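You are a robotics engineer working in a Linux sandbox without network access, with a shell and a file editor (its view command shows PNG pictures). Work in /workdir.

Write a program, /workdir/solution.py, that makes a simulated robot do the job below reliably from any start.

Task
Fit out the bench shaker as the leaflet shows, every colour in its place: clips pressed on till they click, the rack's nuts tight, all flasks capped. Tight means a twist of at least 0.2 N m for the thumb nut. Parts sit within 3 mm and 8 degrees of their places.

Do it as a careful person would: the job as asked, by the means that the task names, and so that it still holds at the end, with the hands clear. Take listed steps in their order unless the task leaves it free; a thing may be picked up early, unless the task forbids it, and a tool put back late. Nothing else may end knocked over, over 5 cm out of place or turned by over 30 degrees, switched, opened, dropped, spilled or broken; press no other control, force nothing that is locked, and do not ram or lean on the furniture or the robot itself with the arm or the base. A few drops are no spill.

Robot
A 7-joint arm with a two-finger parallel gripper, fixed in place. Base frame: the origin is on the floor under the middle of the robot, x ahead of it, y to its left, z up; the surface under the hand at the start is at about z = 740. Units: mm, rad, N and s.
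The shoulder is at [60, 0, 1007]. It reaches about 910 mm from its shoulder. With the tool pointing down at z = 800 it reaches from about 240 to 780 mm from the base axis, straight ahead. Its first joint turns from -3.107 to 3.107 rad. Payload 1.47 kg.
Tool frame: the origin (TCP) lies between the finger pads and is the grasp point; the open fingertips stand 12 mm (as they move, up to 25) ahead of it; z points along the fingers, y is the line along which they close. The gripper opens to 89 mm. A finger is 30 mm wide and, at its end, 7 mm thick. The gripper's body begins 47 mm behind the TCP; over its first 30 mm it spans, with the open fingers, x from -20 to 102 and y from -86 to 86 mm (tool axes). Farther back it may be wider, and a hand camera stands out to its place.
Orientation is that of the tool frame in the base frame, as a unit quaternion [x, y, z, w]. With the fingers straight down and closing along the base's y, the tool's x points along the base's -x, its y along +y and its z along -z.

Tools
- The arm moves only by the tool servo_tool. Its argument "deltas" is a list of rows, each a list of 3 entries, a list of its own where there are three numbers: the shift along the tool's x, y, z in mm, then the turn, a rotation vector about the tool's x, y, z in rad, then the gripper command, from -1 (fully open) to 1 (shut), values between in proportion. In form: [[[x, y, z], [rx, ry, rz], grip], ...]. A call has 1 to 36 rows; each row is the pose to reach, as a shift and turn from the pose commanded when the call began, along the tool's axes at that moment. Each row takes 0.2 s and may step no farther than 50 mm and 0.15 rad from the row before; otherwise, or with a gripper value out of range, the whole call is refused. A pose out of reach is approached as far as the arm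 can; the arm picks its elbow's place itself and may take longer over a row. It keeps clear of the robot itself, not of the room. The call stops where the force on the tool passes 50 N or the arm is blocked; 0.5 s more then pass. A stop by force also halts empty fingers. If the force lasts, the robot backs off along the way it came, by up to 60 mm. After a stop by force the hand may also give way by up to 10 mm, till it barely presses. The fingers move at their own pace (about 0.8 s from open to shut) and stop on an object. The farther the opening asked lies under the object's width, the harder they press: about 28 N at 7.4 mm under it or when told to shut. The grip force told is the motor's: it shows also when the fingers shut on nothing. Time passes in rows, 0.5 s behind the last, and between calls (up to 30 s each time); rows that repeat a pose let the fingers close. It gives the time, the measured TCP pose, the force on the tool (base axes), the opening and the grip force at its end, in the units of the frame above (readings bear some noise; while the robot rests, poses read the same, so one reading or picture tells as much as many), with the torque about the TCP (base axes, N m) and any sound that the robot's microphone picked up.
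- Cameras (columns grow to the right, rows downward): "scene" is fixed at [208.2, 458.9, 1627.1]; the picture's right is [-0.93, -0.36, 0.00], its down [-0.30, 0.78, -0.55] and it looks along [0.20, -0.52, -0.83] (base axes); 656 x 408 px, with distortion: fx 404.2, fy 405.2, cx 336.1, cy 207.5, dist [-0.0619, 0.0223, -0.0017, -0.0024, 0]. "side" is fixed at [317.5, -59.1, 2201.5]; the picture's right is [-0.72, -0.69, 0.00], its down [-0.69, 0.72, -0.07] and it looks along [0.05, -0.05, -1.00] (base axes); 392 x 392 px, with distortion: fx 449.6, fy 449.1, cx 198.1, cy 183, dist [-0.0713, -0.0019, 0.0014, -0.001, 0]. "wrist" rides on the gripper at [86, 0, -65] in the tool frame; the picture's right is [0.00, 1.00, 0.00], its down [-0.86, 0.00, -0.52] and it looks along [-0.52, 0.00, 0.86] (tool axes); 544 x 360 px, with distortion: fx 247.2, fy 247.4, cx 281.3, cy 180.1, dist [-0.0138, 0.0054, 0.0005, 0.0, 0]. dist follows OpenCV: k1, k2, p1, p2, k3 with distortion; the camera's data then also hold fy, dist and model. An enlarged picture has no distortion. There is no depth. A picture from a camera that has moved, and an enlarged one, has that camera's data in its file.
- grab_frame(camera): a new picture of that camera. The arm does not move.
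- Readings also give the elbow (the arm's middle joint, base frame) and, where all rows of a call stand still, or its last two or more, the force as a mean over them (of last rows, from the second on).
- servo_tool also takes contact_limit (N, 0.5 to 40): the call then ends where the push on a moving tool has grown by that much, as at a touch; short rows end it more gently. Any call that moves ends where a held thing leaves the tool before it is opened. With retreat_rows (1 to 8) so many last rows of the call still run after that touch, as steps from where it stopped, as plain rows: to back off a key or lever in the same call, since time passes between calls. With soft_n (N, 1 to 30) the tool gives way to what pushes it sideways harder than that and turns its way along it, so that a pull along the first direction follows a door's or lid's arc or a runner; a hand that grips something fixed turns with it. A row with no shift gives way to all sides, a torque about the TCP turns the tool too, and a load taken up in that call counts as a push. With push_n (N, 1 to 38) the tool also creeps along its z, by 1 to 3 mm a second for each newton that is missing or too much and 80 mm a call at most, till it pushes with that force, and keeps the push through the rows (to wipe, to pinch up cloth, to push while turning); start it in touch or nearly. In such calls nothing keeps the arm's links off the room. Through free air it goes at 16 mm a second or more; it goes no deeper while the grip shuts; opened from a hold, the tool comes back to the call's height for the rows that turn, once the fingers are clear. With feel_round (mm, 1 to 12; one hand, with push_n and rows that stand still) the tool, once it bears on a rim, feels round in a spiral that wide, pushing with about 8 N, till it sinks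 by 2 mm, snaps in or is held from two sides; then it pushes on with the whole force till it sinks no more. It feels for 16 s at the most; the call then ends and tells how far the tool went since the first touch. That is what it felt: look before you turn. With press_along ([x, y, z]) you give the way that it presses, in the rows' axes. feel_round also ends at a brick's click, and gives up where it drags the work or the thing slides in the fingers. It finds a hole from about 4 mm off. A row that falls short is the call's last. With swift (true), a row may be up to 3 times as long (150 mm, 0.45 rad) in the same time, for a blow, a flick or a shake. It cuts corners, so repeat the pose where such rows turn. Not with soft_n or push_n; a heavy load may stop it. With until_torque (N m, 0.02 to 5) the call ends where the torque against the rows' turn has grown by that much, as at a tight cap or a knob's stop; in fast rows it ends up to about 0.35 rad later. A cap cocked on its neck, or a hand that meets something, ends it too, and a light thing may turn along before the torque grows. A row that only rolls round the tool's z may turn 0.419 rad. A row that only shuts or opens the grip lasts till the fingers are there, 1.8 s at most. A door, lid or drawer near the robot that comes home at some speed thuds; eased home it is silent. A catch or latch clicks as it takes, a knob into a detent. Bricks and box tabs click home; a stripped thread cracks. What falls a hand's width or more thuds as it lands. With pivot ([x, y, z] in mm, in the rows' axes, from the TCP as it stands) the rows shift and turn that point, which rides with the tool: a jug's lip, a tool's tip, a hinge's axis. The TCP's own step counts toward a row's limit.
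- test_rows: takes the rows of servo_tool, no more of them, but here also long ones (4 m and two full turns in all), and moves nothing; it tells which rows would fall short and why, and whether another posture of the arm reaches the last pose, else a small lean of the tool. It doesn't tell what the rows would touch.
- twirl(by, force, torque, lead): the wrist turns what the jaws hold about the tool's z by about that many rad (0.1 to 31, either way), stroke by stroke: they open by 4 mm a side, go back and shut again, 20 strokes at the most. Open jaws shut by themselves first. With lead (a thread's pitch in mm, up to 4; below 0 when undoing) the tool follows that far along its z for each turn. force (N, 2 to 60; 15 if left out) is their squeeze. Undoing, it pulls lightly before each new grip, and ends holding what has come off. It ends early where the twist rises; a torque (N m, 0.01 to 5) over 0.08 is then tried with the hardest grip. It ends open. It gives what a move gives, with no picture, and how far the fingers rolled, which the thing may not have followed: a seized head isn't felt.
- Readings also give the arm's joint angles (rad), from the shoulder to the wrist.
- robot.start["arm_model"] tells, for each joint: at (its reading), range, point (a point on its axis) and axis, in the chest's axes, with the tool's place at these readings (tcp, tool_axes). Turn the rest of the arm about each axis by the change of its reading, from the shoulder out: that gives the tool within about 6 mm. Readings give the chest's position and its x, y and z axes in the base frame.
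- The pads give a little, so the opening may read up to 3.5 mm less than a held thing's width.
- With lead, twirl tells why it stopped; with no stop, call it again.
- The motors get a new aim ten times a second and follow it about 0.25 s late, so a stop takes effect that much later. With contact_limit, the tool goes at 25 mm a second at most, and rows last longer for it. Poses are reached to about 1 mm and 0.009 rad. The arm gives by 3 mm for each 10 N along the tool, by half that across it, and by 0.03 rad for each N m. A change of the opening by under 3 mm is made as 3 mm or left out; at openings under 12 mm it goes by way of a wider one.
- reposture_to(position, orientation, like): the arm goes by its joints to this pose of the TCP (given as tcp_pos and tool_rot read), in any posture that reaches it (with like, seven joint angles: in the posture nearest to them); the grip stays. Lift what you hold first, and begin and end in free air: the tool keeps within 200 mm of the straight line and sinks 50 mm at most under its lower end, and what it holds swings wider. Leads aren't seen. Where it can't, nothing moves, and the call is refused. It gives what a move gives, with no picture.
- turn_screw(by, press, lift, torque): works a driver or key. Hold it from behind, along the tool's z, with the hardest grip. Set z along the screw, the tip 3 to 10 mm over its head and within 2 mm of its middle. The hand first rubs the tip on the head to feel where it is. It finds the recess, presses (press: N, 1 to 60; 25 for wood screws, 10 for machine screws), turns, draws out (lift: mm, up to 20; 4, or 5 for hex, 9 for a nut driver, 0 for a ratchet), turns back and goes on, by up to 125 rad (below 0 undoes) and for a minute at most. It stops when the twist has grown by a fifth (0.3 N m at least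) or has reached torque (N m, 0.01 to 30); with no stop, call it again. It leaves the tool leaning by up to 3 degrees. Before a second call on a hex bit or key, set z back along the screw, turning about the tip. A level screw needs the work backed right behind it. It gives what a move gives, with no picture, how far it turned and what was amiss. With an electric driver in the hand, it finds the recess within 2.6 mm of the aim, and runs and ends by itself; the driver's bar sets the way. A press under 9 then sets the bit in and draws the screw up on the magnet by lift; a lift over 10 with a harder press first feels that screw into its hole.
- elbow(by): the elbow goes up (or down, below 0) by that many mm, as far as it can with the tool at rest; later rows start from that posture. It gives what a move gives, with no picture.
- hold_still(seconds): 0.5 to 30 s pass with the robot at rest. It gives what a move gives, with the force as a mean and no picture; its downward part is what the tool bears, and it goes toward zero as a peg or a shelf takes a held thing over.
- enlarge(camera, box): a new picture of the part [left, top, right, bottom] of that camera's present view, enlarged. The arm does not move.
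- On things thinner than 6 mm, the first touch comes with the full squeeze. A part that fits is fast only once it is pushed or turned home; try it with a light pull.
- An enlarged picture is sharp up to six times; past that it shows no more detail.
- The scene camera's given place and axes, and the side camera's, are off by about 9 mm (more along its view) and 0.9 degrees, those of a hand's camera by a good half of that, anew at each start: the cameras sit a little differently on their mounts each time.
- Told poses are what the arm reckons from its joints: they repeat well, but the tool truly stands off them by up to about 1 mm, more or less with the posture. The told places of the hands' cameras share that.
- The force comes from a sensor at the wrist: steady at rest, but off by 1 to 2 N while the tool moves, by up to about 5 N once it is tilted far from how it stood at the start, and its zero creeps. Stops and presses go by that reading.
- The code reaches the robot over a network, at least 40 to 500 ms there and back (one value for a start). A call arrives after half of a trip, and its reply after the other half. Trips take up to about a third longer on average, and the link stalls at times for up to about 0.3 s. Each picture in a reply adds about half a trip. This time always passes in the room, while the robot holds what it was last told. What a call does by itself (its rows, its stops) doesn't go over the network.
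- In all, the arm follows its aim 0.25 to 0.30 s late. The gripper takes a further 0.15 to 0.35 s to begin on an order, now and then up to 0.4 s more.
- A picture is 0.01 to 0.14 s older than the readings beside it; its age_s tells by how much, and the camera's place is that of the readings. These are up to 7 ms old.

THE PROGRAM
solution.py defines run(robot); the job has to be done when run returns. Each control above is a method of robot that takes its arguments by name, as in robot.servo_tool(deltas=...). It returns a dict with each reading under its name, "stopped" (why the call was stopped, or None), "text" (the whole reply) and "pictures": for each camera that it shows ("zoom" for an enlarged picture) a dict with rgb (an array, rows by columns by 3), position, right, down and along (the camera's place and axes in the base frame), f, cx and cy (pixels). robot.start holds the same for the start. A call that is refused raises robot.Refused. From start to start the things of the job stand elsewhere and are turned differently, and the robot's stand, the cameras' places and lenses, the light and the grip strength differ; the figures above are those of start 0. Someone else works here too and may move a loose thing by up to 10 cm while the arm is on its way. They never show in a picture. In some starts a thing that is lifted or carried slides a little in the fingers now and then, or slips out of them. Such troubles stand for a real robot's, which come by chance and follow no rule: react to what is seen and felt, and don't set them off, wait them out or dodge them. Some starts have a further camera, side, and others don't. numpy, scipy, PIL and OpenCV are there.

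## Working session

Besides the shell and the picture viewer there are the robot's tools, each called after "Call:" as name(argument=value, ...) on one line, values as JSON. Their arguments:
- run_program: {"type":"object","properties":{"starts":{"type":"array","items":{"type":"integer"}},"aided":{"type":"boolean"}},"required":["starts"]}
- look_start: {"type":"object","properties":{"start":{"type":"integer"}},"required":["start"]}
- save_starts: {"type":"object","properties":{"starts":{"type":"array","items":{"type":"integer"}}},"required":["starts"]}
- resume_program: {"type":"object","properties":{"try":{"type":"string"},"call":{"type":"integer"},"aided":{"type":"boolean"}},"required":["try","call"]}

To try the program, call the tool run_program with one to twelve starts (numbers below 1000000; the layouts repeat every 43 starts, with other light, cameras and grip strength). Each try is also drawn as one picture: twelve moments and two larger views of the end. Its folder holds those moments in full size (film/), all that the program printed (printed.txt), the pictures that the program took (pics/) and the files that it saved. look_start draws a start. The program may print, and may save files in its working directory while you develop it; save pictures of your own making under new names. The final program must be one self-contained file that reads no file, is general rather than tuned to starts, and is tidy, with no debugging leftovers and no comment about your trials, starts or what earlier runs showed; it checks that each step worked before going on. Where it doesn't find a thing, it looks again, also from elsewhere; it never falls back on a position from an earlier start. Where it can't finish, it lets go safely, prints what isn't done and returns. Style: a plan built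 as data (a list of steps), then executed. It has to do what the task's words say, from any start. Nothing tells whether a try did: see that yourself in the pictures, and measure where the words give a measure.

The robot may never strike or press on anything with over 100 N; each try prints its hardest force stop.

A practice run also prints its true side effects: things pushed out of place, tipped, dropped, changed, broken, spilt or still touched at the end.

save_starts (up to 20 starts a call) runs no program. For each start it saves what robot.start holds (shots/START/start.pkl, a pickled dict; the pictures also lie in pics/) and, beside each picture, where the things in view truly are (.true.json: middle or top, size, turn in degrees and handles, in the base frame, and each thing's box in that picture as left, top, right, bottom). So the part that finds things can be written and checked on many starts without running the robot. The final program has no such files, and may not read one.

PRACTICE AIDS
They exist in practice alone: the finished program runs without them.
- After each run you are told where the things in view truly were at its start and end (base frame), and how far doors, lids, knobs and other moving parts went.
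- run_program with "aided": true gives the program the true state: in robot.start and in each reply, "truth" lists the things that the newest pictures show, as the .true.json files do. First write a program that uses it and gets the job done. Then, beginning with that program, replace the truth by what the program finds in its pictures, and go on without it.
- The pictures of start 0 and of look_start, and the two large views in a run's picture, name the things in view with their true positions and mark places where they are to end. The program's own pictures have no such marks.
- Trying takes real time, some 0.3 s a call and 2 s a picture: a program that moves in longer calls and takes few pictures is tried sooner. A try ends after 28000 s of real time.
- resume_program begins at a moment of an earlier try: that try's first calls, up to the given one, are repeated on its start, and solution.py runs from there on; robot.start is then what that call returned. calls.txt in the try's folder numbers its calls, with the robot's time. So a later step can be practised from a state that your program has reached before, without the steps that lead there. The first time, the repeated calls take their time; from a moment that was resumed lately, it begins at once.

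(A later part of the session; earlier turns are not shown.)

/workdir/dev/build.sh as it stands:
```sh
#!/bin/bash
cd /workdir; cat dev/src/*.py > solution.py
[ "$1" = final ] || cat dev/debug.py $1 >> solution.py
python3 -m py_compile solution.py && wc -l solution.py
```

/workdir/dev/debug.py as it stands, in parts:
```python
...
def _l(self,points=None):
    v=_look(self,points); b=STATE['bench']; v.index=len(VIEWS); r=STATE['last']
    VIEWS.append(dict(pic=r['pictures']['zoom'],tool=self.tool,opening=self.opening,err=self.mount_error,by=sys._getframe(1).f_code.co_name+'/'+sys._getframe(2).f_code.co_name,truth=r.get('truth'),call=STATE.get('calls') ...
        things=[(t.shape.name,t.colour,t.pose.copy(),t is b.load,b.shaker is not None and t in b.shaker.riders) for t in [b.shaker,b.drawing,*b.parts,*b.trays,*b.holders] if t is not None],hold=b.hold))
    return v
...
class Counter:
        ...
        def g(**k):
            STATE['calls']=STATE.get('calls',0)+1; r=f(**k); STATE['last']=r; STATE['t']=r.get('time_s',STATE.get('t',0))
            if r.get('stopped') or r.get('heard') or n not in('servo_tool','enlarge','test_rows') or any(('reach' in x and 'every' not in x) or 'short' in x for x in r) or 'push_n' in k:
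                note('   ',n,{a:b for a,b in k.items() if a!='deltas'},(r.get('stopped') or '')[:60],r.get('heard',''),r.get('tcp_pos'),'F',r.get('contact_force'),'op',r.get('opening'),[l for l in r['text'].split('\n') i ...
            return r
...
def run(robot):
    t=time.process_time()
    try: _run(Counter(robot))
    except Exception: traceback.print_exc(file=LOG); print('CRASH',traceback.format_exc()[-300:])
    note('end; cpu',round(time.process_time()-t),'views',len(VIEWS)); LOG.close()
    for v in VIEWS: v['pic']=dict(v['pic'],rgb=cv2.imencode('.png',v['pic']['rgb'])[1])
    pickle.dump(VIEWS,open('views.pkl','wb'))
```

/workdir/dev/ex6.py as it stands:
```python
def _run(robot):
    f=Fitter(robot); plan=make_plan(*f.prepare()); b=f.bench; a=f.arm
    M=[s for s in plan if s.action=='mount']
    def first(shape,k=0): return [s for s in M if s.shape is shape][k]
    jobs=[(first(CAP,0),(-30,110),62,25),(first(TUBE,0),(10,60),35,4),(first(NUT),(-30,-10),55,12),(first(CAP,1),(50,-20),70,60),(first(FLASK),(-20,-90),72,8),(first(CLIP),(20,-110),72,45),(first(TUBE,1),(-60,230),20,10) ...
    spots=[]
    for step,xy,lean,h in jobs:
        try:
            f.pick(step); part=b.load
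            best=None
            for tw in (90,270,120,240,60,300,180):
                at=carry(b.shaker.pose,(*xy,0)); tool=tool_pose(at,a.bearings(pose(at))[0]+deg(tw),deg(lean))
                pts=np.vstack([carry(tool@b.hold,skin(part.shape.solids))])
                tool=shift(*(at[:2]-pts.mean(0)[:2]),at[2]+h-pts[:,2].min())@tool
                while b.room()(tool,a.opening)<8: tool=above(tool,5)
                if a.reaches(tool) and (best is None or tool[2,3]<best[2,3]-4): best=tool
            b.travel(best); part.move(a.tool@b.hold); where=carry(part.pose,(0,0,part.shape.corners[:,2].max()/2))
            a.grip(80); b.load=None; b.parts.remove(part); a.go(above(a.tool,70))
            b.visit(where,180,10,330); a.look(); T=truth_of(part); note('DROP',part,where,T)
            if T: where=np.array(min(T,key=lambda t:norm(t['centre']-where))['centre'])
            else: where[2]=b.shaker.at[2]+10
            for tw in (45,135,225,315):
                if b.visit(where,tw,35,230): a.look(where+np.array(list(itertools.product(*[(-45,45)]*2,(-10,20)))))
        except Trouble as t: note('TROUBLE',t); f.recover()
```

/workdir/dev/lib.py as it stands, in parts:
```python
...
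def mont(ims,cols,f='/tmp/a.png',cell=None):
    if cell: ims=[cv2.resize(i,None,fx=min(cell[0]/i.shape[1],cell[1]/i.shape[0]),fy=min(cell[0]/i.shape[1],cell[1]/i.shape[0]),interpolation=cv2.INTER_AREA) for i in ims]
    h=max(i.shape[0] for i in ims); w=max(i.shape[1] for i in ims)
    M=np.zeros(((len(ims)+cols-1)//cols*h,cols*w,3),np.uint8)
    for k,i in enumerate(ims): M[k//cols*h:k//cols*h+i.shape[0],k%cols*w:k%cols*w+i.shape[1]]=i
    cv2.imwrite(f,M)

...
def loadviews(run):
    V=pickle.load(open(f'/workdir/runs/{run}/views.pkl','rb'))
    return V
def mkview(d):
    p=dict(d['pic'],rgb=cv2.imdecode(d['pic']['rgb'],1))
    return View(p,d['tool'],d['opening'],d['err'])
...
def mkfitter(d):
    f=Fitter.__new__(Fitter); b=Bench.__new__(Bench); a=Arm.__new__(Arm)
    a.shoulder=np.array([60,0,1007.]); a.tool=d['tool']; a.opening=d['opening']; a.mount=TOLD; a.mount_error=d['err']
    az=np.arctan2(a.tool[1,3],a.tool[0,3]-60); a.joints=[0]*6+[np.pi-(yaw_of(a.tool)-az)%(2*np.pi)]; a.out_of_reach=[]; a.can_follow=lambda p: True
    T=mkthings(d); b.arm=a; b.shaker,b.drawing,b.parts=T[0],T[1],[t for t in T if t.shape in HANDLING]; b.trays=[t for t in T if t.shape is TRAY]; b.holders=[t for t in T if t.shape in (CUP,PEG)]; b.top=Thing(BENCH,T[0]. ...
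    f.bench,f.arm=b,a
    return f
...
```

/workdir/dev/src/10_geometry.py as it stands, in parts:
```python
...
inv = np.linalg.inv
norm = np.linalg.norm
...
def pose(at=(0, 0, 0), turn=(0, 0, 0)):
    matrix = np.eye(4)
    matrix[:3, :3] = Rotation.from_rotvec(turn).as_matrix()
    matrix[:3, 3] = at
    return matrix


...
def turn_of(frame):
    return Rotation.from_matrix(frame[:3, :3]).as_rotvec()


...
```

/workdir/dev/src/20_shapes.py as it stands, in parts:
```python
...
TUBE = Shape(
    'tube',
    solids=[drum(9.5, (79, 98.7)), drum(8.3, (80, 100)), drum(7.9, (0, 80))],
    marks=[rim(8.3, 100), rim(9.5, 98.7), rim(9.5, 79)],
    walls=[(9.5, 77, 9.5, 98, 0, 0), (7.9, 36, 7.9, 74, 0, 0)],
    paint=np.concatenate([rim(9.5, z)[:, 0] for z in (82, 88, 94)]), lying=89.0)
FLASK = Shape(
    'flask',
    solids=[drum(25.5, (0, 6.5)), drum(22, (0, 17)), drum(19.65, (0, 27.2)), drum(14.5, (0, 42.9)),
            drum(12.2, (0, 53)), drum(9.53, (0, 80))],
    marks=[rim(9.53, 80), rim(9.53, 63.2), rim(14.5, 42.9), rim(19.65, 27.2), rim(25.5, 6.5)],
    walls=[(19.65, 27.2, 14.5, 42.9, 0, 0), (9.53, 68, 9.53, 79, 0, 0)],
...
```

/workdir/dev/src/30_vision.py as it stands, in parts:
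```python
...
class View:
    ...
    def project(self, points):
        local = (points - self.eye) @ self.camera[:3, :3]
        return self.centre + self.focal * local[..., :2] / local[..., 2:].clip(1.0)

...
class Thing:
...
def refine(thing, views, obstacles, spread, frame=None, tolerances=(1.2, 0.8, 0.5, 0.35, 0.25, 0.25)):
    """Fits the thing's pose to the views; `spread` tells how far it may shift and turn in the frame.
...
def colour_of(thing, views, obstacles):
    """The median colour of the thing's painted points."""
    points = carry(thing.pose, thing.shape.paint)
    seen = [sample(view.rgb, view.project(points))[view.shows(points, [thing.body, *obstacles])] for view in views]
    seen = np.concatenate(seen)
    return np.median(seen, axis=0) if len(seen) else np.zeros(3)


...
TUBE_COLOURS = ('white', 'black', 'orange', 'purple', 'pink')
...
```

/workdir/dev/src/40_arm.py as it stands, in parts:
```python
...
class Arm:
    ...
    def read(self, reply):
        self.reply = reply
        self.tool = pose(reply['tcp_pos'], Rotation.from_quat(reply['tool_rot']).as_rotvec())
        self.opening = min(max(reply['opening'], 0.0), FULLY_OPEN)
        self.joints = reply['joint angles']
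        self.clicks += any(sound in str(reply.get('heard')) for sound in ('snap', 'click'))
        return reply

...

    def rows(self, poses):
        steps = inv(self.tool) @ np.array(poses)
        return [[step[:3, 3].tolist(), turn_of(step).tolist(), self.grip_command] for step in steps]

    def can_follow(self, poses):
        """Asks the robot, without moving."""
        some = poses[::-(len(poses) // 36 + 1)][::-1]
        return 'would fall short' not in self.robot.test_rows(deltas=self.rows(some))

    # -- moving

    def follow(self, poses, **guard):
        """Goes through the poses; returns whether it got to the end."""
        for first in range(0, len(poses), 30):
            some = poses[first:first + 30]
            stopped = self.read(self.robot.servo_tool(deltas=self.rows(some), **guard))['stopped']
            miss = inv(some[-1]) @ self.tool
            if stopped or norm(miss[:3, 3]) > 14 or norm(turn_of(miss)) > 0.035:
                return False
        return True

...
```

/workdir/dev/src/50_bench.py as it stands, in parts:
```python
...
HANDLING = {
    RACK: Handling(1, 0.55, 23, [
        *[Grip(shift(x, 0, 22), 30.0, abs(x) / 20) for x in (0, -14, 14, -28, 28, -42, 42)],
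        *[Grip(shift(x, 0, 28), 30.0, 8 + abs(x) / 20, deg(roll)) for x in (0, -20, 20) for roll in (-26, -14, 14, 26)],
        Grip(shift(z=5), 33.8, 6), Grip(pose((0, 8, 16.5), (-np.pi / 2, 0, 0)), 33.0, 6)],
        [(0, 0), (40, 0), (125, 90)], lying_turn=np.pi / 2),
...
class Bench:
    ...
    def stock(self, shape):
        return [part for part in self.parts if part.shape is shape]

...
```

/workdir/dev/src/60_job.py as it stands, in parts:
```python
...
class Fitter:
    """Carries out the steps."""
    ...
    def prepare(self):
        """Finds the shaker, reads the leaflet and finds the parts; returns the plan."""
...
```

```bash
cd /workdir && python3 - <<'E'
p='dev/debug.py'; s=open(p).read()
s=s.replace("    pickle.dump(VIEWS,open('views.pkl','wb'))","    for k in range(0,len(VIEWS),80): pickle.dump(VIEWS[k:k+80],open(f'views{k//80:02d}.pkl','wb'))")
s=s.replace("hold=b.hold))","hold=b.hold,grey=b.dark_grey,joints=self.joints))")
open(p,'w').write(s)
p='dev/lib.py'; s=open(p).read()
s=s.replace("    V=pickle.load(open(f'/workdir/runs/{run}/views.pkl','rb'))\n    return V","    return [v for f in sorted(glob.glob(f'/workdir/runs/{run}/views*.pkl')) for v in pickle.load(open(f,'rb'))]")
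s=s.replace("b.dark_grey=np.array([75.,73,70])","b.dark_grey=d.get('grey',np.array([75.,73,70]))")
open(p,'w').write(s)
p='dev/src/40_arm.py'; s=open(p).read()
old=s[s.index("    def rows(self, poses):"):s.index("    def can_follow")]
new='''    def rows(self, poses):
        """The poses as shifts and turns from the present one; the turns run on smoothly past half a circle."""
        rows, turn = [], np.zeros(3)
        for step in inv(self.tool) @ np.array(poses):
            short = turn_of(step)
            long = short * (1 - 2 * np.pi / max(norm(short), 1e-9))
            turn = short if norm(short - turn) <= norm(long - turn) else long
            rows.append([step[:3, 3].tolist(), turn.tolist(), self.grip_command])
        return rows

'''
s=s.replace(old,new).replace("range(0, len(poses), 30)","range(0, len(poses), 28)").replace("poses[first:first + 30]","poses[first:first + 28]")
open(p,'w').write(s)
open('dev/ex8.py','w').write('''
def _run(robot):
    f=Fitter(robot); plan=f.prepare(); b=f.bench
    print(len(b.parts),'parts; min q',{s.name:round(min([p.quality for p in b.stock(s)],default=0),2) for s in HANDLING},[s.colour for s in plan if s.shape in (TUBE,FLASK)],'views',len(VIEWS))
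''')
E
dev/build.sh dev/ex8.py
```

```text
1898 solution.py
```

Call:
run_program(starts=[5,45,47,50,51,52,54,55,56,57,59,60], aided=true)

```text
start 5: the program ran to its end; ended at 93 s after 46 calls; force stops 0; side effects: none; picture: runs/018_start5/film.png
truly, at the start (base frame, mm): shaker tube rack middle [221.0, 622.0, 760.0], turned 47.0 degrees; white culture tube middle [311.0, 615.0, 794.0], turned -43.0 degrees; orange culture tube middle [198.0, 491.0, 794.0], turned -43.0 degrees; purple culture tube middle [349.0, 656.0, 794.0], turned -43.0 degrees; pink culture tube middle [274.0, 574.0, 794.0], turned -43.0 degrees; black culture tube middle [236.0, 532.0, 794.0], turned -43.0 degrees; red taped flask middle [850.0, 143.0, 784.0], turned -45.0 degrees; red slip cap middle [248.0, 440.0, 756.0], turned -43.0 degrees; yellow taped flask middle [591.0, 104.0, 784.0], turned -45.0 degrees; yellow slip cap middle [325.0, 524.0, 756.0], turned -43.0 degrees; green taped flask middle [739.0, 253.0, 784.0], turned -45.0 degrees; green slip cap middle [721.0, 124.0, 756.0], turned -45.0 degrees; blue taped flask middle [702.0, -6.0, 784.0], turned -45.0 degrees; blue slip cap middle [287.0, 482.0, 756.0], turned -43.0 degrees; thumb nut middle [369.0, 571.0, 765.0], turned -43.0 degrees; thumb nut middle [406.0, 612.0, 765.0], turned -43.0 degrees
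truly, at the end (base frame, mm): shaker tube rack middle [221.0, 622.0, 760.0], turned 47.0 degrees; white culture tube middle [311.0, 615.0, 794.0], turned -43.0 degrees; orange culture tube middle [198.0, 491.0, 794.0], turned -43.0 degrees; purple culture tube middle [349.0, 656.0, 794.0], turned -43.0 degrees; pink culture tube middle [274.0, 574.0, 794.0], turned -43.0 degrees; black culture tube middle [236.0, 532.0, 794.0], turned -43.0 degrees; red taped flask middle [850.0, 143.0, 784.0], turned -45.0 degrees; red slip cap middle [248.0, 440.0, 756.0], turned -43.0 degrees; yellow taped flask middle [591.0, 104.0, 784.0], turned -45.0 degrees; yellow slip cap middle [325.0, 524.0, 756.0], turned -43.0 degrees; green taped flask middle [739.0, 253.0, 784.0], turned -45.0 degrees; green slip cap middle [721.0, 124.0, 756.0], turned -45.0 degrees; blue taped flask middle [702.0, -6.0, 784.0], turned -45.0 degrees; blue slip cap middle [287.0, 482.0, 756.0], turned -43.0 degrees; thumb nut middle [369.0, 571.0, 765.0], turned -43.0 degrees; thumb nut middle [406.0, 612.0, 765.0], turned -43.0 degrees
20 parts; min q {'rack': 0.74, 'flask': 0.73, 'clip': 0.61, 'cap': 0.8, 'tube': 0.61, 'nut': 0.63} ['black', 'pink', 'purple', 'orange', 'white', 'red', 'yellow', 'green', 'blue'] views 16

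start 45: the program ran to its end; ended at 103 s after 47 calls; force stops 0; side effects: none; picture: runs/018_start45/film.png
truly, at the start (base frame, mm): shaker tube rack middle [158.0, 690.0, 760.0], turned 44.0 degrees; white culture tube middle [248.0, 677.0, 794.0], turned -46.0 degrees; orange culture tube middle [127.0, 560.0, 794.0], turned -46.0 degrees; purple culture tube middle [288.0, 715.0, 794.0], turned -46.0 degrees; pink culture tube middle [208.0, 638.0, 794.0], turned -46.0 degrees; black culture tube middle [167.0, 599.0, 794.0], turned -46.0 degrees; red taped flask middle [776.0, 221.0, 784.0], turned -45.0 degrees; red slip cap middle [174.0, 505.0, 756.0], turned -46.0 degrees; yellow taped flask middle [518.0, 182.0, 784.0], turned -45.0 degrees; yellow slip cap middle [256.0, 584.0, 756.0], turned -46.0 degrees; green taped flask middle [666.0, 331.0, 784.0], turned -45.0 degrees; green slip cap middle [647.0, 202.0, 756.0], turned -45.0 degrees; blue taped flask middle [628.0, 72.0, 784.0], turned -45.0 degrees; blue slip cap middle [215.0, 545.0, 756.0], turned -46.0 degrees; thumb nut middle [302.0, 629.0, 765.0], turned -46.0 degrees; thumb nut middle [343.0, 668.0, 765.0], turned -46.0 degrees
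truly, at the end (base frame, mm): shaker tube rack middle [158.0, 690.0, 760.0], turned 44.0 degrees; white culture tube middle [248.0, 677.0, 794.0], turned -46.0 degrees; orange culture tube middle [127.0, 560.0, 794.0], turned -46.0 degrees; purple culture tube middle [288.0, 715.0, 794.0], turned -46.0 degrees; pink culture tube middle [208.0, 638.0, 794.0], turned -46.0 degrees; black culture tube middle [167.0, 599.0, 794.0], turned -46.0 degrees; red taped flask middle [776.0, 221.0, 784.0], turned -45.0 degrees; red slip cap middle [174.0, 505.0, 756.0], turned -46.0 degrees; yellow taped flask middle [518.0, 182.0, 784.0], turned -45.0 degrees; yellow slip cap middle [256.0, 584.0, 756.0], turned -46.0 degrees; green taped flask middle [666.0, 331.0, 784.0], turned -45.0 degrees; green slip cap middle [647.0, 202.0, 756.0], turned -45.0 degrees; blue taped flask middle [628.0, 72.0, 784.0], turned -45.0 degrees; blue slip cap middle [215.0, 545.0, 756.0], turned -46.0 degrees; thumb nut middle [302.0, 629.0, 765.0], turned -46.0 degrees; thumb nut middle [343.0, 668.0, 765.0], turned -46.0 degrees
20 parts; min q {'rack': 0.76, 'flask': 0.79, 'clip': 0.61, 'cap': 0.8, 'tube': 0.62, 'nut': 0.64} ['black', 'pink', 'purple', 'orange', 'white', 'red', 'yellow', 'green', 'blue'] views 16

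start 47: the program ran to its end; ended at 103 s after 47 calls; force stops 0; side effects: none; picture: runs/018_start47/film.png
truly, at the start (base frame, mm): shaker tube rack middle [177.0, 597.0, 760.0], turned 48.0 degrees; white culture tube middle [268.0, 590.0, 794.0], turned -42.0 degrees; orange culture tube middle [155.0, 466.0, 794.0], turned -42.0 degrees; purple culture tube middle [305.0, 632.0, 794.0], turned -42.0 degrees; pink culture tube middle [230.0, 549.0, 794.0], turned -42.0 degrees; black culture tube middle [192.0, 507.0, 794.0], turned -42.0 degrees; red taped flask middle [787.0, 105.0, 784.0], turned -42.0 degrees; red slip cap middle [205.0, 415.0, 756.0], turned -42.0 degrees; yellow taped flask middle [531.0, 54.0, 784.0], turned -42.0 degrees; yellow slip cap middle [282.0, 499.0, 756.0], turned -42.0 degrees; green taped flask middle [672.0, 210.0, 784.0], turned -42.0 degrees; green slip cap middle [659.0, 80.0, 756.0], turned -42.0 degrees; blue taped flask middle [646.0, -51.0, 784.0], turned -42.0 degrees; blue slip cap middle [244.0, 457.0, 756.0], turned -42.0 degrees; thumb nut middle [325.0, 546.0, 765.0], turned -42.0 degrees; thumb nut middle [363.0, 588.0, 765.0], turned -42.0 degrees
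truly, at the end (base frame, mm): shaker tube rack middle [177.0, 597.0, 760.0], turned 48.0 degrees; white culture tube middle [268.0, 590.0, 794.0], turned -42.0 degrees; orange culture tube middle [155.0, 466.0, 794.0], turned -42.0 degrees; purple culture tube middle [305.0, 632.0, 794.0], turned -42.0 degrees; pink culture tube middle [230.0, 549.0, 794.0], turned -42.0 degrees; black culture tube middle [192.0, 507.0, 794.0], turned -42.0 degrees; red taped flask middle [787.0, 105.0, 784.0], turned -42.0 degrees; red slip cap middle [205.0, 415.0, 756.0], turned -42.0 degrees; yellow taped flask middle [531.0, 54.0, 784.0], turned -42.0 degrees; yellow slip cap middle [282.0, 499.0, 756.0], turned -42.0 degrees; green taped flask middle [672.0, 210.0, 784.0], turned -42.0 degrees; green slip cap middle [659.0, 80.0, 756.0], turned -42.0 degrees; blue taped flask middle [646.0, -51.0, 784.0], turned -42.0 degrees; blue slip cap middle [244.0, 457.0, 756.0], turned -42.0 degrees; thumb nut middle [325.0, 546.0, 765.0], turned -42.0 degrees; thumb nut middle [363.0, 588.0, 765.0], turned -42.0 degrees
20 parts; min q {'rack': 0.78, 'flask': 0.78, 'clip': 0.65, 'cap': 0.84, 'tube': 0.61, 'nut': 0.63} ['black', 'pink', 'purple', 'orange', 'white', 'red', 'yellow', 'green', 'blue'] views 16

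start 50: the program ran to its end; ended at 112 s after 51 calls; force stops 0; side effects: none; picture: runs/018_start50/film.png
truly, at the start (base frame, mm): shaker tube rack middle [221.0, 556.0, 760.0], turned 45.0 degrees; white culture tube middle [312.0, 545.0, 794.0], turned -45.0 degrees; orange culture tube middle [193.0, 426.0, 794.0], turned -45.0 degrees; purple culture tube middle [352.0, 585.0, 794.0], turned -45.0 degrees; pink culture tube middle [272.0, 506.0, 794.0], turned -45.0 degrees; black culture tube middle [233.0, 466.0, 794.0], turned -45.0 degrees; red taped flask middle [841.0, 76.0, 784.0], turned -44.0 degrees; red slip cap middle [241.0, 373.0, 756.0], turned -45.0 degrees; yellow taped flask middle [582.0, 35.0, 784.0], turned -44.0 degrees; yellow slip cap middle [322.0, 453.0, 756.0], turned -45.0 degrees; green taped flask middle [729.0, 185.0, 784.0], turned -44.0 degrees; green slip cap middle [711.0, 56.0, 756.0], turned -44.0 degrees; blue taped flask middle [694.0, -74.0, 784.0], turned -44.0 degrees; blue slip cap middle [282.0, 413.0, 756.0], turned -45.0 degrees; thumb nut middle [367.0, 498.0, 765.0], turned -45.0 degrees; thumb nut middle [407.0, 538.0, 765.0], turned -45.0 degrees
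truly, at the end (base frame, mm): shaker tube rack middle [221.0, 556.0, 760.0], turned 45.0 degrees; white culture tube middle [312.0, 545.0, 794.0], turned -45.0 degrees; orange culture tube middle [193.0, 426.0, 794.0], turned -45.0 degrees; purple culture tube middle [352.0, 585.0, 794.0], turned -45.0 degrees; pink culture tube middle [272.0, 506.0, 794.0], turned -45.0 degrees; black culture tube middle [233.0, 466.0, 794.0], turned -45.0 degrees; red taped flask middle [841.0, 76.0, 784.0], turned -44.0 degrees; red slip cap middle [241.0, 373.0, 756.0], turned -45.0 degrees; yellow taped flask middle [582.0, 35.0, 784.0], turned -44.0 degrees; yellow slip cap middle [322.0, 453.0, 756.0], turned -45.0 degrees; green taped flask middle [729.0, 185.0, 784.0], turned -44.0 degrees; green slip cap middle [711.0, 56.0, 756.0], turned -44.0 degrees; blue taped flask middle [694.0, -74.0, 784.0], turned -44.0 degrees; blue slip cap middle [282.0, 413.0, 756.0], turned -45.0 degrees; thumb nut middle [367.0, 498.0, 765.0], turned -45.0 degrees; thumb nut middle [407.0, 538.0, 765.0], turned -45.0 degrees
20 parts; min q {'rack': 0.77, 'flask': 0.8, 'clip': 0.59, 'cap': 0.78, 'tube': 0.58, 'nut': 0.59} ['black', 'pink', 'purple', 'orange', 'white', 'red', 'yellow', 'green', 'blue'] views 17

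start 51: the program ran to its end; ended at 124 s after 52 calls; force stops 0; side effects: none; picture: runs/018_start51/film.png
truly, at the start (base frame, mm): shaker tube rack middle [445.0, 242.0, 760.0], turned 1.0 degrees; white culture tube middle [502.0, 171.0, 794.0], turned -89.0 degrees; orange culture tube middle [334.0, 168.0, 794.0], turned -89.0 degrees; purple culture tube middle [558.0, 172.0, 794.0], turned -89.0 degrees; pink culture tube middle [446.0, 170.0, 794.0], turned -89.0 degrees; black culture tube middle [390.0, 169.0, 794.0], turned -89.0 degrees; red taped flask middle [555.0, -543.0, 784.0], turned -90.0 degrees; red slip cap middle [331.0, 96.0, 756.0], turned -89.0 degrees; yellow taped flask middle [345.0, -387.0, 784.0], turned -90.0 degrees; yellow slip cap middle [445.0, 98.0, 756.0], turned -89.0 degrees; green taped flask middle [555.0, -387.0, 784.0], turned -90.0 degrees; green slip cap middle [450.0, -465.0, 756.0], turned -90.0 degrees; blue taped flask middle [345.0, -543.0, 784.0], turned -90.0 degrees; blue slip cap middle [388.0, 97.0, 756.0], turned -89.0 degrees; thumb nut middle [509.0, 99.0, 765.0], turned -89.0 degrees; thumb nut middle [565.0, 100.0, 765.0], turned -89.0 degrees
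truly, at the end (base frame, mm): shaker tube rack middle [445.0, 242.0, 760.0], turned 1.0 degrees; white culture tube middle [502.0, 171.0, 794.0], turned -89.0 degrees; orange culture tube middle [334.0, 168.0, 794.0], turned -89.0 degrees; purple culture tube middle [558.0, 172.0, 794.0], turned -89.0 degrees; pink culture tube middle [446.0, 170.0, 794.0], turned -89.0 degrees; black culture tube middle [390.0, 169.0, 794.0], turned -89.0 degrees; red taped flask middle [555.0, -543.0, 784.0], turned -90.0 degrees; red slip cap middle [331.0, 96.0, 756.0], turned -89.0 degrees; yellow taped flask middle [345.0, -387.0, 784.0], turned -90.0 degrees; yellow slip cap middle [445.0, 98.0, 756.0], turned -89.0 degrees; green taped flask middle [555.0, -387.0, 784.0], turned -90.0 degrees; green slip cap middle [450.0, -465.0, 756.0], turned -90.0 degrees; blue taped flask middle [345.0, -543.0, 784.0], turned -90.0 degrees; blue slip cap middle [388.0, 97.0, 756.0], turned -89.0 degrees; thumb nut middle [509.0, 99.0, 765.0], turned -89.0 degrees; thumb nut middle [565.0, 100.0, 765.0], turned -89.0 degrees
20 parts; min q {'rack': 0.79, 'flask': 0.79, 'clip': 0.65, 'cap': 0.8, 'tube': 0.61, 'nut': 0.62} ['black', 'pink', 'purple', 'orange', 'white', 'red', 'yellow', 'green', 'blue'] views 18

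start 52: the program ran to its end; ended at 105 s after 47 calls; force stops 0; side effects: none; picture: runs/018_start52/film.png
truly, at the start (base frame, mm): shaker tube rack middle [172.0, 596.0, 760.0], turned 46.0 degrees; white culture tube middle [263.0, 586.0, 794.0], turned -44.0 degrees; orange culture tube middle [146.0, 465.0, 794.0], turned -44.0 degrees; purple culture tube middle [302.0, 626.0, 794.0], turned -44.0 degrees; pink culture tube middle [224.0, 546.0, 794.0], turned -44.0 degrees; black culture tube middle [185.0, 506.0, 794.0], turned -44.0 degrees; red taped flask middle [786.0, 96.0, 784.0], turned -42.0 degrees; red slip cap middle [194.0, 412.0, 756.0], turned -44.0 degrees; yellow taped flask middle [529.0, 46.0, 784.0], turned -42.0 degrees; yellow slip cap middle [274.0, 494.0, 756.0], turned -44.0 degrees; green taped flask middle [671.0, 201.0, 784.0], turned -42.0 degrees; green slip cap middle [657.0, 71.0, 756.0], turned -42.0 degrees; blue taped flask middle [644.0, -60.0, 784.0], turned -42.0 degrees; blue slip cap middle [234.0, 453.0, 756.0], turned -44.0 degrees; thumb nut middle [319.0, 540.0, 765.0], turned -44.0 degrees; thumb nut middle [358.0, 580.0, 765.0], turned -44.0 degrees
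truly, at the end (base frame, mm): shaker tube rack middle [172.0, 596.0, 760.0], turned 46.0 degrees; white culture tube middle [263.0, 586.0, 794.0], turned -44.0 degrees; orange culture tube middle [146.0, 465.0, 794.0], turned -44.0 degrees; purple culture tube middle [302.0, 626.0, 794.0], turned -44.0 degrees; pink culture tube middle [224.0, 546.0, 794.0], turned -44.0 degrees; black culture tube middle [185.0, 506.0, 794.0], turned -44.0 degrees; red taped flask middle [786.0, 96.0, 784.0], turned -42.0 degrees; red slip cap middle [194.0, 412.0, 756.0], turned -44.0 degrees; yellow taped flask middle [529.0, 46.0, 784.0], turned -42.0 degrees; yellow slip cap middle [274.0, 494.0, 756.0], turned -44.0 degrees; green taped flask middle [671.0, 201.0, 784.0], turned -42.0 degrees; green slip cap middle [657.0, 71.0, 756.0], turned -42.0 degrees; blue taped flask middle [644.0, -60.0, 784.0], turned -42.0 degrees; blue slip cap middle [234.0, 453.0, 756.0], turned -44.0 degrees; thumb nut middle [319.0, 540.0, 765.0], turned -44.0 degrees; thumb nut middle [358.0, 580.0, 765.0], turned -44.0 degrees
20 parts; min q {'rack': 0.75, 'flask': 0.84, 'clip': 0.61, 'cap': 0.82, 'tube': 0.6, 'nut': 0.6} ['black', 'pink', 'purple', 'orange', 'white', 'red', 'yellow', 'green', 'blue'] views 16

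start 54: the program ran to its end; ended at 110 s after 47 calls; force stops 0; side effects: none; picture: runs/018_start54/film.png
truly, at the start (base frame, mm): shaker tube rack middle [115.0, 663.0, 760.0], turned 45.0 degrees; white culture tube middle [206.0, 651.0, 794.0], turned -45.0 degrees; orange culture tube middle [87.0, 532.0, 794.0], turned -45.0 degrees; purple culture tube middle [245.0, 691.0, 794.0], turned -45.0 degrees; pink culture tube middle [166.0, 612.0, 794.0], turned -45.0 degrees; black culture tube middle [127.0, 572.0, 794.0], turned -45.0 degrees; red taped flask middle [735.0, 174.0, 784.0], turned -48.0 degrees; red slip cap middle [135.0, 479.0, 756.0], turned -45.0 degrees; yellow taped flask middle [475.0, 149.0, 784.0], turned -48.0 degrees; yellow slip cap middle [216.0, 559.0, 756.0], turned -45.0 degrees; green taped flask middle [630.0, 290.0, 784.0], turned -48.0 degrees; green slip cap middle [605.0, 161.0, 756.0], turned -48.0 degrees; blue taped flask middle [579.0, 33.0, 784.0], turned -48.0 degrees; blue slip cap middle [175.0, 519.0, 756.0], turned -45.0 degrees; thumb nut middle [261.0, 605.0, 765.0], turned -45.0 degrees; thumb nut middle [301.0, 644.0, 765.0], turned -45.0 degrees
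truly, at the end (base frame, mm): shaker tube rack middle [115.0, 663.0, 760.0], turned 45.0 degrees; white culture tube middle [206.0, 651.0, 794.0], turned -45.0 degrees; orange culture tube middle [87.0, 532.0, 794.0], turned -45.0 degrees; purple culture tube middle [245.0, 691.0, 794.0], turned -45.0 degrees; pink culture tube middle [166.0, 612.0, 794.0], turned -45.0 degrees; black culture tube middle [127.0, 572.0, 794.0], turned -45.0 degrees; red taped flask middle [735.0, 174.0, 784.0], turned -48.0 degrees; red slip cap middle [135.0, 479.0, 756.0], turned -45.0 degrees; yellow taped flask middle [475.0, 149.0, 784.0], turned -48.0 degrees; yellow slip cap middle [216.0, 559.0, 756.0], turned -45.0 degrees; green taped flask middle [630.0, 290.0, 784.0], turned -48.0 degrees; green slip cap middle [605.0, 161.0, 756.0], turned -48.0 degrees; blue taped flask middle [579.0, 33.0, 784.0], turned -48.0 degrees; blue slip cap middle [175.0, 519.0, 756.0], turned -45.0 degrees; thumb nut middle [261.0, 605.0, 765.0], turned -45.0 degrees; thumb nut middle [301.0, 644.0, 765.0], turned -45.0 degrees
20 parts; min q {'rack': 0.74, 'flask': 0.74, 'clip': 0.6, 'cap': 0.8, 'tube': 0.57, 'nut': 0.57} ['black', 'pink', 'purple', 'orange', 'white', 'red', 'yellow', 'green', 'blue'] views 16

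start 55: the program ran to its end; ended at 122 s after 57 calls; force stops 0; side effects: none; picture: runs/018_start55/film.png
truly, at the start (base frame, mm): shaker tube rack middle [450.0, 342.0, 760.0], turned -1.0 degrees; white culture tube middle [505.0, 270.0, 794.0], turned -91.0 degrees; orange culture tube middle [337.0, 272.0, 794.0], turned -91.0 degrees; purple culture tube middle [561.0, 269.0, 794.0], turned -91.0 degrees; pink culture tube middle [449.0, 270.0, 794.0], turned -91.0 degrees; black culture tube middle [393.0, 271.0, 794.0], turned -91.0 degrees; red taped flask middle [534.0, -435.0, 784.0], turned -88.0 degrees; red slip cap middle [332.0, 200.0, 756.0], turned -91.0 degrees; yellow taped flask middle [319.0, -286.0, 784.0], turned -88.0 degrees; yellow slip cap middle [446.0, 198.0, 756.0], turned -91.0 degrees; green taped flask middle [529.0, -280.0, 784.0], turned -88.0 degrees; green slip cap middle [426.0, -361.0, 756.0], turned -88.0 degrees; blue taped flask middle [324.0, -442.0, 784.0], turned -88.0 degrees; blue slip cap middle [389.0, 199.0, 756.0], turned -91.0 degrees; thumb nut middle [510.0, 198.0, 765.0], turned -91.0 degrees; thumb nut middle [566.0, 197.0, 765.0], turned -91.0 degrees
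truly, at the end (base frame, mm): shaker tube rack middle [450.0, 342.0, 760.0], turned -1.0 degrees; white culture tube middle [505.0, 270.0, 794.0], turned -91.0 degrees; orange culture tube middle [337.0, 272.0, 794.0], turned -91.0 degrees; purple culture tube middle [561.0, 269.0, 794.0], turned -91.0 degrees; pink culture tube middle [449.0, 270.0, 794.0], turned -91.0 degrees; black culture tube middle [393.0, 271.0, 794.0], turned -91.0 degrees; red taped flask middle [534.0, -435.0, 784.0], turned -88.0 degrees; red slip cap middle [332.0, 200.0, 756.0], turned -91.0 degrees; yellow taped flask middle [319.0, -286.0, 784.0], turned -88.0 degrees; yellow slip cap middle [446.0, 198.0, 756.0], turned -91.0 degrees; green taped flask middle [529.0, -280.0, 784.0], turned -88.0 degrees; green slip cap middle [426.0, -361.0, 756.0], turned -88.0 degrees; blue taped flask middle [324.0, -442.0, 784.0], turned -88.0 degrees; blue slip cap middle [389.0, 199.0, 756.0], turned -91.0 degrees; thumb nut middle [510.0, 198.0, 765.0], turned -91.0 degrees; thumb nut middle [566.0, 197.0, 765.0], turned -91.0 degrees
20 parts; min q {'rack': 0.78, 'flask': 0.77, 'clip': 0.61, 'cap': 0.79, 'tube': 0.62, 'nut': 0.63} ['black', 'pink', 'purple', 'orange', 'white', 'red', 'yellow', 'green', 'blue'] views 20

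start 56: the program ran to its end; ended at 115 s after 47 calls; force stops 0; side effects: none; picture: runs/018_start56/film.png
truly, at the start (base frame, mm): shaker tube rack middle [146.0, 633.0, 760.0], turned 45.0 degrees; white culture tube middle [237.0, 621.0, 794.0], turned -45.0 degrees; orange culture tube middle [118.0, 503.0, 794.0], turned -45.0 degrees; purple culture tube middle [276.0, 661.0, 794.0], turned -45.0 degrees; pink culture tube middle [197.0, 582.0, 794.0], turned -45.0 degrees; black culture tube middle [157.0, 542.0, 794.0], turned -45.0 degrees; red taped flask middle [771.0, 148.0, 784.0], turned -46.0 degrees; red slip cap middle [166.0, 449.0, 756.0], turned -45.0 degrees; yellow taped flask middle [511.0, 113.0, 784.0], turned -46.0 degrees; yellow slip cap middle [246.0, 530.0, 756.0], turned -45.0 degrees; green taped flask middle [662.0, 260.0, 784.0], turned -46.0 degrees; green slip cap middle [641.0, 131.0, 756.0], turned -46.0 degrees; blue taped flask middle [620.0, 1.0, 784.0], turned -46.0 degrees; blue slip cap middle [206.0, 489.0, 756.0], turned -45.0 degrees; thumb nut middle [292.0, 575.0, 765.0], turned -45.0 degrees; thumb nut middle [331.0, 614.0, 765.0], turned -45.0 degrees
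truly, at the end (base frame, mm): shaker tube rack middle [146.0, 633.0, 760.0], turned 45.0 degrees; white culture tube middle [237.0, 621.0, 794.0], turned -45.0 degrees; orange culture tube middle [118.0, 503.0, 794.0], turned -45.0 degrees; purple culture tube middle [276.0, 661.0, 794.0], turned -45.0 degrees; pink culture tube middle [197.0, 582.0, 794.0], turned -45.0 degrees; black culture tube middle [157.0, 542.0, 794.0], turned -45.0 degrees; red taped flask middle [771.0, 148.0, 784.0], turned -46.0 degrees; red slip cap middle [166.0, 449.0, 756.0], turned -45.0 degrees; yellow taped flask middle [511.0, 113.0, 784.0], turned -46.0 degrees; yellow slip cap middle [246.0, 530.0, 756.0], turned -45.0 degrees; green taped flask middle [662.0, 260.0, 784.0], turned -46.0 degrees; green slip cap middle [641.0, 131.0, 756.0], turned -46.0 degrees; blue taped flask middle [620.0, 1.0, 784.0], turned -46.0 degrees; blue slip cap middle [206.0, 489.0, 756.0], turned -45.0 degrees; thumb nut middle [292.0, 575.0, 765.0], turned -45.0 degrees; thumb nut middle [331.0, 614.0, 765.0], turned -45.0 degrees
20 parts; min q {'rack': 0.81, 'flask': 0.81, 'clip': 0.7, 'cap': 0.84, 'tube': 0.63, 'nut': 0.61} ['black', 'pink', 'purple', 'orange', 'white', 'red', 'yellow', 'green', 'blue'] views 16

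start 57: the program ran to its end; ended at 137 s after 53 calls; force stops 0; side effects: none; picture: runs/018_start57/film.png
truly, at the start (base frame, mm): shaker tube rack middle [450.0, 237.0, 760.0], turned 0.0 degrees; white culture tube middle [506.0, 165.0, 794.0], turned -90.0 degrees; orange culture tube middle [338.0, 165.0, 794.0], turned -90.0 degrees; purple culture tube middle [562.0, 165.0, 794.0], turned -90.0 degrees; pink culture tube middle [450.0, 165.0, 794.0], turned -90.0 degrees; black culture tube middle [394.0, 165.0, 794.0], turned -90.0 degrees; red taped flask middle [538.0, -543.0, 784.0], turned -89.0 degrees; red slip cap middle [334.0, 93.0, 756.0], turned -90.0 degrees; yellow taped flask middle [325.0, -391.0, 784.0], turned -89.0 degrees; yellow slip cap middle [448.0, 93.0, 756.0], turned -90.0 degrees; green taped flask middle [535.0, -387.0, 784.0], turned -89.0 degrees; green slip cap middle [431.0, -467.0, 756.0], turned -89.0 degrees; blue taped flask middle [328.0, -547.0, 784.0], turned -89.0 degrees; blue slip cap middle [391.0, 93.0, 756.0], turned -90.0 degrees; thumb nut middle [512.0, 93.0, 765.0], turned -90.0 degrees; thumb nut middle [568.0, 93.0, 765.0], turned -90.0 degrees
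truly, at the end (base frame, mm): shaker tube rack middle [450.0, 237.0, 760.0], turned 0.0 degrees; white culture tube middle [506.0, 165.0, 794.0], turned -90.0 degrees; orange culture tube middle [338.0, 165.0, 794.0], turned -90.0 degrees; purple culture tube middle [562.0, 165.0, 794.0], turned -90.0 degrees; pink culture tube middle [450.0, 165.0, 794.0], turned -90.0 degrees; black culture tube middle [394.0, 165.0, 794.0], turned -90.0 degrees; red taped flask middle [538.0, -543.0, 784.0], turned -89.0 degrees; red slip cap middle [334.0, 93.0, 756.0], turned -90.0 degrees; yellow taped flask middle [325.0, -391.0, 784.0], turned -89.0 degrees; yellow slip cap middle [448.0, 93.0, 756.0], turned -90.0 degrees; green taped flask middle [535.0, -387.0, 784.0], turned -89.0 degrees; green slip cap middle [431.0, -467.0, 756.0], turned -89.0 degrees; blue taped flask middle [328.0, -547.0, 784.0], turned -89.0 degrees; blue slip cap middle [391.0, 93.0, 756.0], turned -90.0 degrees; thumb nut middle [512.0, 93.0, 765.0], turned -90.0 degrees; thumb nut middle [568.0, 93.0, 765.0], turned -90.0 degrees
20 parts; min q {'rack': 0.79, 'flask': 0.81, 'clip': 0.65, 'cap': 0.84, 'tube': 0.6, 'nut': 0.64} ['black', 'pink', 'purple', 'orange', 'white', 'red', 'yellow', 'green', 'blue'] views 18

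start 59: the program ran to its end; ended at 114 s after 52 calls; force stops 0; side effects: none; picture: runs/018_start59/film.png
truly, at the start (base frame, mm): shaker tube rack middle [500.0, 287.0, 760.0], turned 0.0 degrees; white culture tube middle [556.0, 215.0, 794.0], turned -90.0 degrees; orange culture tube middle [388.0, 215.0, 794.0], turned -90.0 degrees; purple culture tube middle [612.0, 215.0, 794.0], turned -90.0 degrees; pink culture tube middle [500.0, 215.0, 794.0], turned -90.0 degrees; black culture tube middle [444.0, 215.0, 794.0], turned -90.0 degrees; red taped flask middle [605.0, -493.0, 784.0], turned -90.0 degrees; red slip cap middle [384.0, 143.0, 756.0], turned -90.0 degrees; yellow taped flask middle [395.0, -337.0, 784.0], turned -90.0 degrees; yellow slip cap middle [498.0, 143.0, 756.0], turned -90.0 degrees; green taped flask middle [605.0, -337.0, 784.0], turned -90.0 degrees; green slip cap middle [500.0, -415.0, 756.0], turned -90.0 degrees; blue taped flask middle [395.0, -493.0, 784.0], turned -90.0 degrees; blue slip cap middle [441.0, 143.0, 756.0], turned -90.0 degrees; thumb nut middle [562.0, 143.0, 765.0], turned -90.0 degrees; thumb nut middle [618.0, 143.0, 765.0], turned -90.0 degrees
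truly, at the end (base frame, mm): shaker tube rack middle [500.0, 287.0, 760.0], turned 0.0 degrees; white culture tube middle [556.0, 215.0, 794.0], turned -90.0 degrees; orange culture tube middle [388.0, 215.0, 794.0], turned -90.0 degrees; purple culture tube middle [612.0, 215.0, 794.0], turned -90.0 degrees; pink culture tube middle [500.0, 215.0, 794.0], turned -90.0 degrees; black culture tube middle [444.0, 215.0, 794.0], turned -90.0 degrees; red taped flask middle [605.0, -493.0, 784.0], turned -90.0 degrees; red slip cap middle [384.0, 143.0, 756.0], turned -90.0 degrees; yellow taped flask middle [395.0, -337.0, 784.0], turned -90.0 degrees; yellow slip cap middle [498.0, 143.0, 756.0], turned -90.0 degrees; green taped flask middle [605.0, -337.0, 784.0], turned -90.0 degrees; green slip cap middle [500.0, -415.0, 756.0], turned -90.0 degrees; blue taped flask middle [395.0, -493.0, 784.0], turned -90.0 degrees; blue slip cap middle [441.0, 143.0, 756.0], turned -90.0 degrees; thumb nut middle [562.0, 143.0, 765.0], turned -90.0 degrees; thumb nut middle [618.0, 143.0, 765.0], turned -90.0 degrees
20 parts; min q {'rack': 0.77, 'flask': 0.82, 'clip': 0.62, 'cap': 0.79, 'tube': 0.6, 'nut': 0.56} ['black', 'pink', 'purple', 'orange', 'white', 'red', 'yellow', 'green', 'blue'] views 18

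start 60: the program ran to its end; ended at 112 s after 47 calls; force stops 0; side effects: none; picture: runs/018_start60/film.png
truly, at the start (base frame, mm): shaker tube rack middle [221.0, 628.0, 760.0], turned 43.0 degrees; white culture tube middle [311.0, 614.0, 794.0], turned -47.0 degrees; orange culture tube middle [189.0, 499.0, 794.0], turned -47.0 degrees; purple culture tube middle [352.0, 653.0, 794.0], turned -47.0 degrees; pink culture tube middle [270.0, 576.0, 794.0], turned -47.0 degrees; black culture tube middle [229.0, 538.0, 794.0], turned -47.0 degrees; red taped flask middle [830.0, 154.0, 784.0], turned -40.0 degrees; red slip cap middle [235.0, 444.0, 756.0], turned -47.0 degrees; yellow taped flask middle [575.0, 94.0, 784.0], turned -40.0 degrees; yellow slip cap middle [318.0, 522.0, 756.0], turned -47.0 degrees; green taped flask middle [711.0, 255.0, 784.0], turned -40.0 degrees; green slip cap middle [703.0, 124.0, 756.0], turned -40.0 degrees; blue taped flask middle [694.0, -7.0, 784.0], turned -40.0 degrees; blue slip cap middle [276.0, 483.0, 756.0], turned -47.0 degrees; thumb nut middle [365.0, 566.0, 765.0], turned -47.0 degrees; thumb nut middle [405.0, 604.0, 765.0], turned -47.0 degrees
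truly, at the end (base frame, mm): shaker tube rack middle [221.0, 628.0, 760.0], turned 43.0 degrees; white culture tube middle [311.0, 614.0, 794.0], turned -47.0 degrees; orange culture tube middle [189.0, 499.0, 794.0], turned -47.0 degrees; purple culture tube middle [352.0, 653.0, 794.0], turned -47.0 degrees; pink culture tube middle [270.0, 576.0, 794.0], turned -47.0 degrees; black culture tube middle [229.0, 538.0, 794.0], turned -47.0 degrees; red taped flask middle [830.0, 154.0, 784.0], turned -40.0 degrees; red slip cap middle [235.0, 444.0, 756.0], turned -47.0 degrees; yellow taped flask middle [575.0, 94.0, 784.0], turned -40.0 degrees; yellow slip cap middle [318.0, 522.0, 756.0], turned -47.0 degrees; green taped flask middle [711.0, 255.0, 784.0], turned -40.0 degrees; green slip cap middle [703.0, 124.0, 756.0], turned -40.0 degrees; blue taped flask middle [694.0, -7.0, 784.0], turned -40.0 degrees; blue slip cap middle [276.0, 483.0, 756.0], turned -47.0 degrees; thumb nut middle [365.0, 566.0, 765.0], turned -47.0 degrees; thumb nut middle [405.0, 604.0, 765.0], turned -47.0 degrees
20 parts; min q {'rack': 0.78, 'flask': 0.85, 'clip': 0.65, 'cap': 0.8, 'tube': 0.62, 'nut': 0.6} ['black', 'pink', 'purple', 'orange', 'white', 'red', 'yellow', 'green', 'blue'] views 16
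```

```bash
cd /workdir && cat > /tmp/t2.py <<'E'
exec(open('/workdir/dev/lib.py').read())
def hsv(rgb,g): return cv2.cvtColor(np.float32([[rgb/g]]),cv2.COLOR_RGB2HSV)[0,0]
out={}
for run in sorted(glob.glob('/workdir/runs/018_*')):
    V=loadviews(run.split('/')[-1]); S=[d for d in V if d['by'].startswith('survey')]; g=S[0]['grey']
    views=[mkview(d) for d in S]
    T={}
    for d in V:
        for t in d['truth'] or []: T[t['name']]=t
    line=f"{run[-7:]} g{g.round().astype(int)} "
    for c in TUBE_COLOURS:
        t=T[c+' culture tube']; th=Thing(TUBE,pose(np.array(t['centre'])-(0,0,50.)))
        refine(th,views[3:],[],[2,2,1,0,0,0])
        h=hsv(colour_of(th,views[3:],[]),g)
        line+=f"{c[:2]} {h[0]:3.0f} {h[1]:.2f} {h[2]:.2f} | "
    print(line)
    if run.endswith('start5'):
        ims=[]
        for v in views[3:]:
            px=v.project(np.array([T[c+' culture tube']['centre'] for c in TUBE_COLOURS])+(0,0,35.)); lo=(px.min(0)-30).clip(0).astype(int); hi=(px.max(0)+30).astype(int)
            ims.append(cv2.resize(v.rgb[lo[1]:hi[1],lo[0]:hi[0],::-1].astype(np.uint8),None,fx=2.5,fy=2.5,interpolation=cv2.INTER_CUBIC))
        mont(ims,3,cell=(500,500))
E
python3 /tmp/t2.py
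```

```text
Traceback (most recent call last):
  File "/tmp/t2.py", line 13, in <module>
    refine(th,views[3:],[],[2,2,1,0,0,0])
    ~~~~~~^^^^^^^^^^^^^^^^^^^^^^^^^^^^^^^
  File "<string>", line 543, in refine
  File "<string>", line 471, in visible_edges
  File "<string>", line 240, in edges
TypeError: 'str' object is not callable
```

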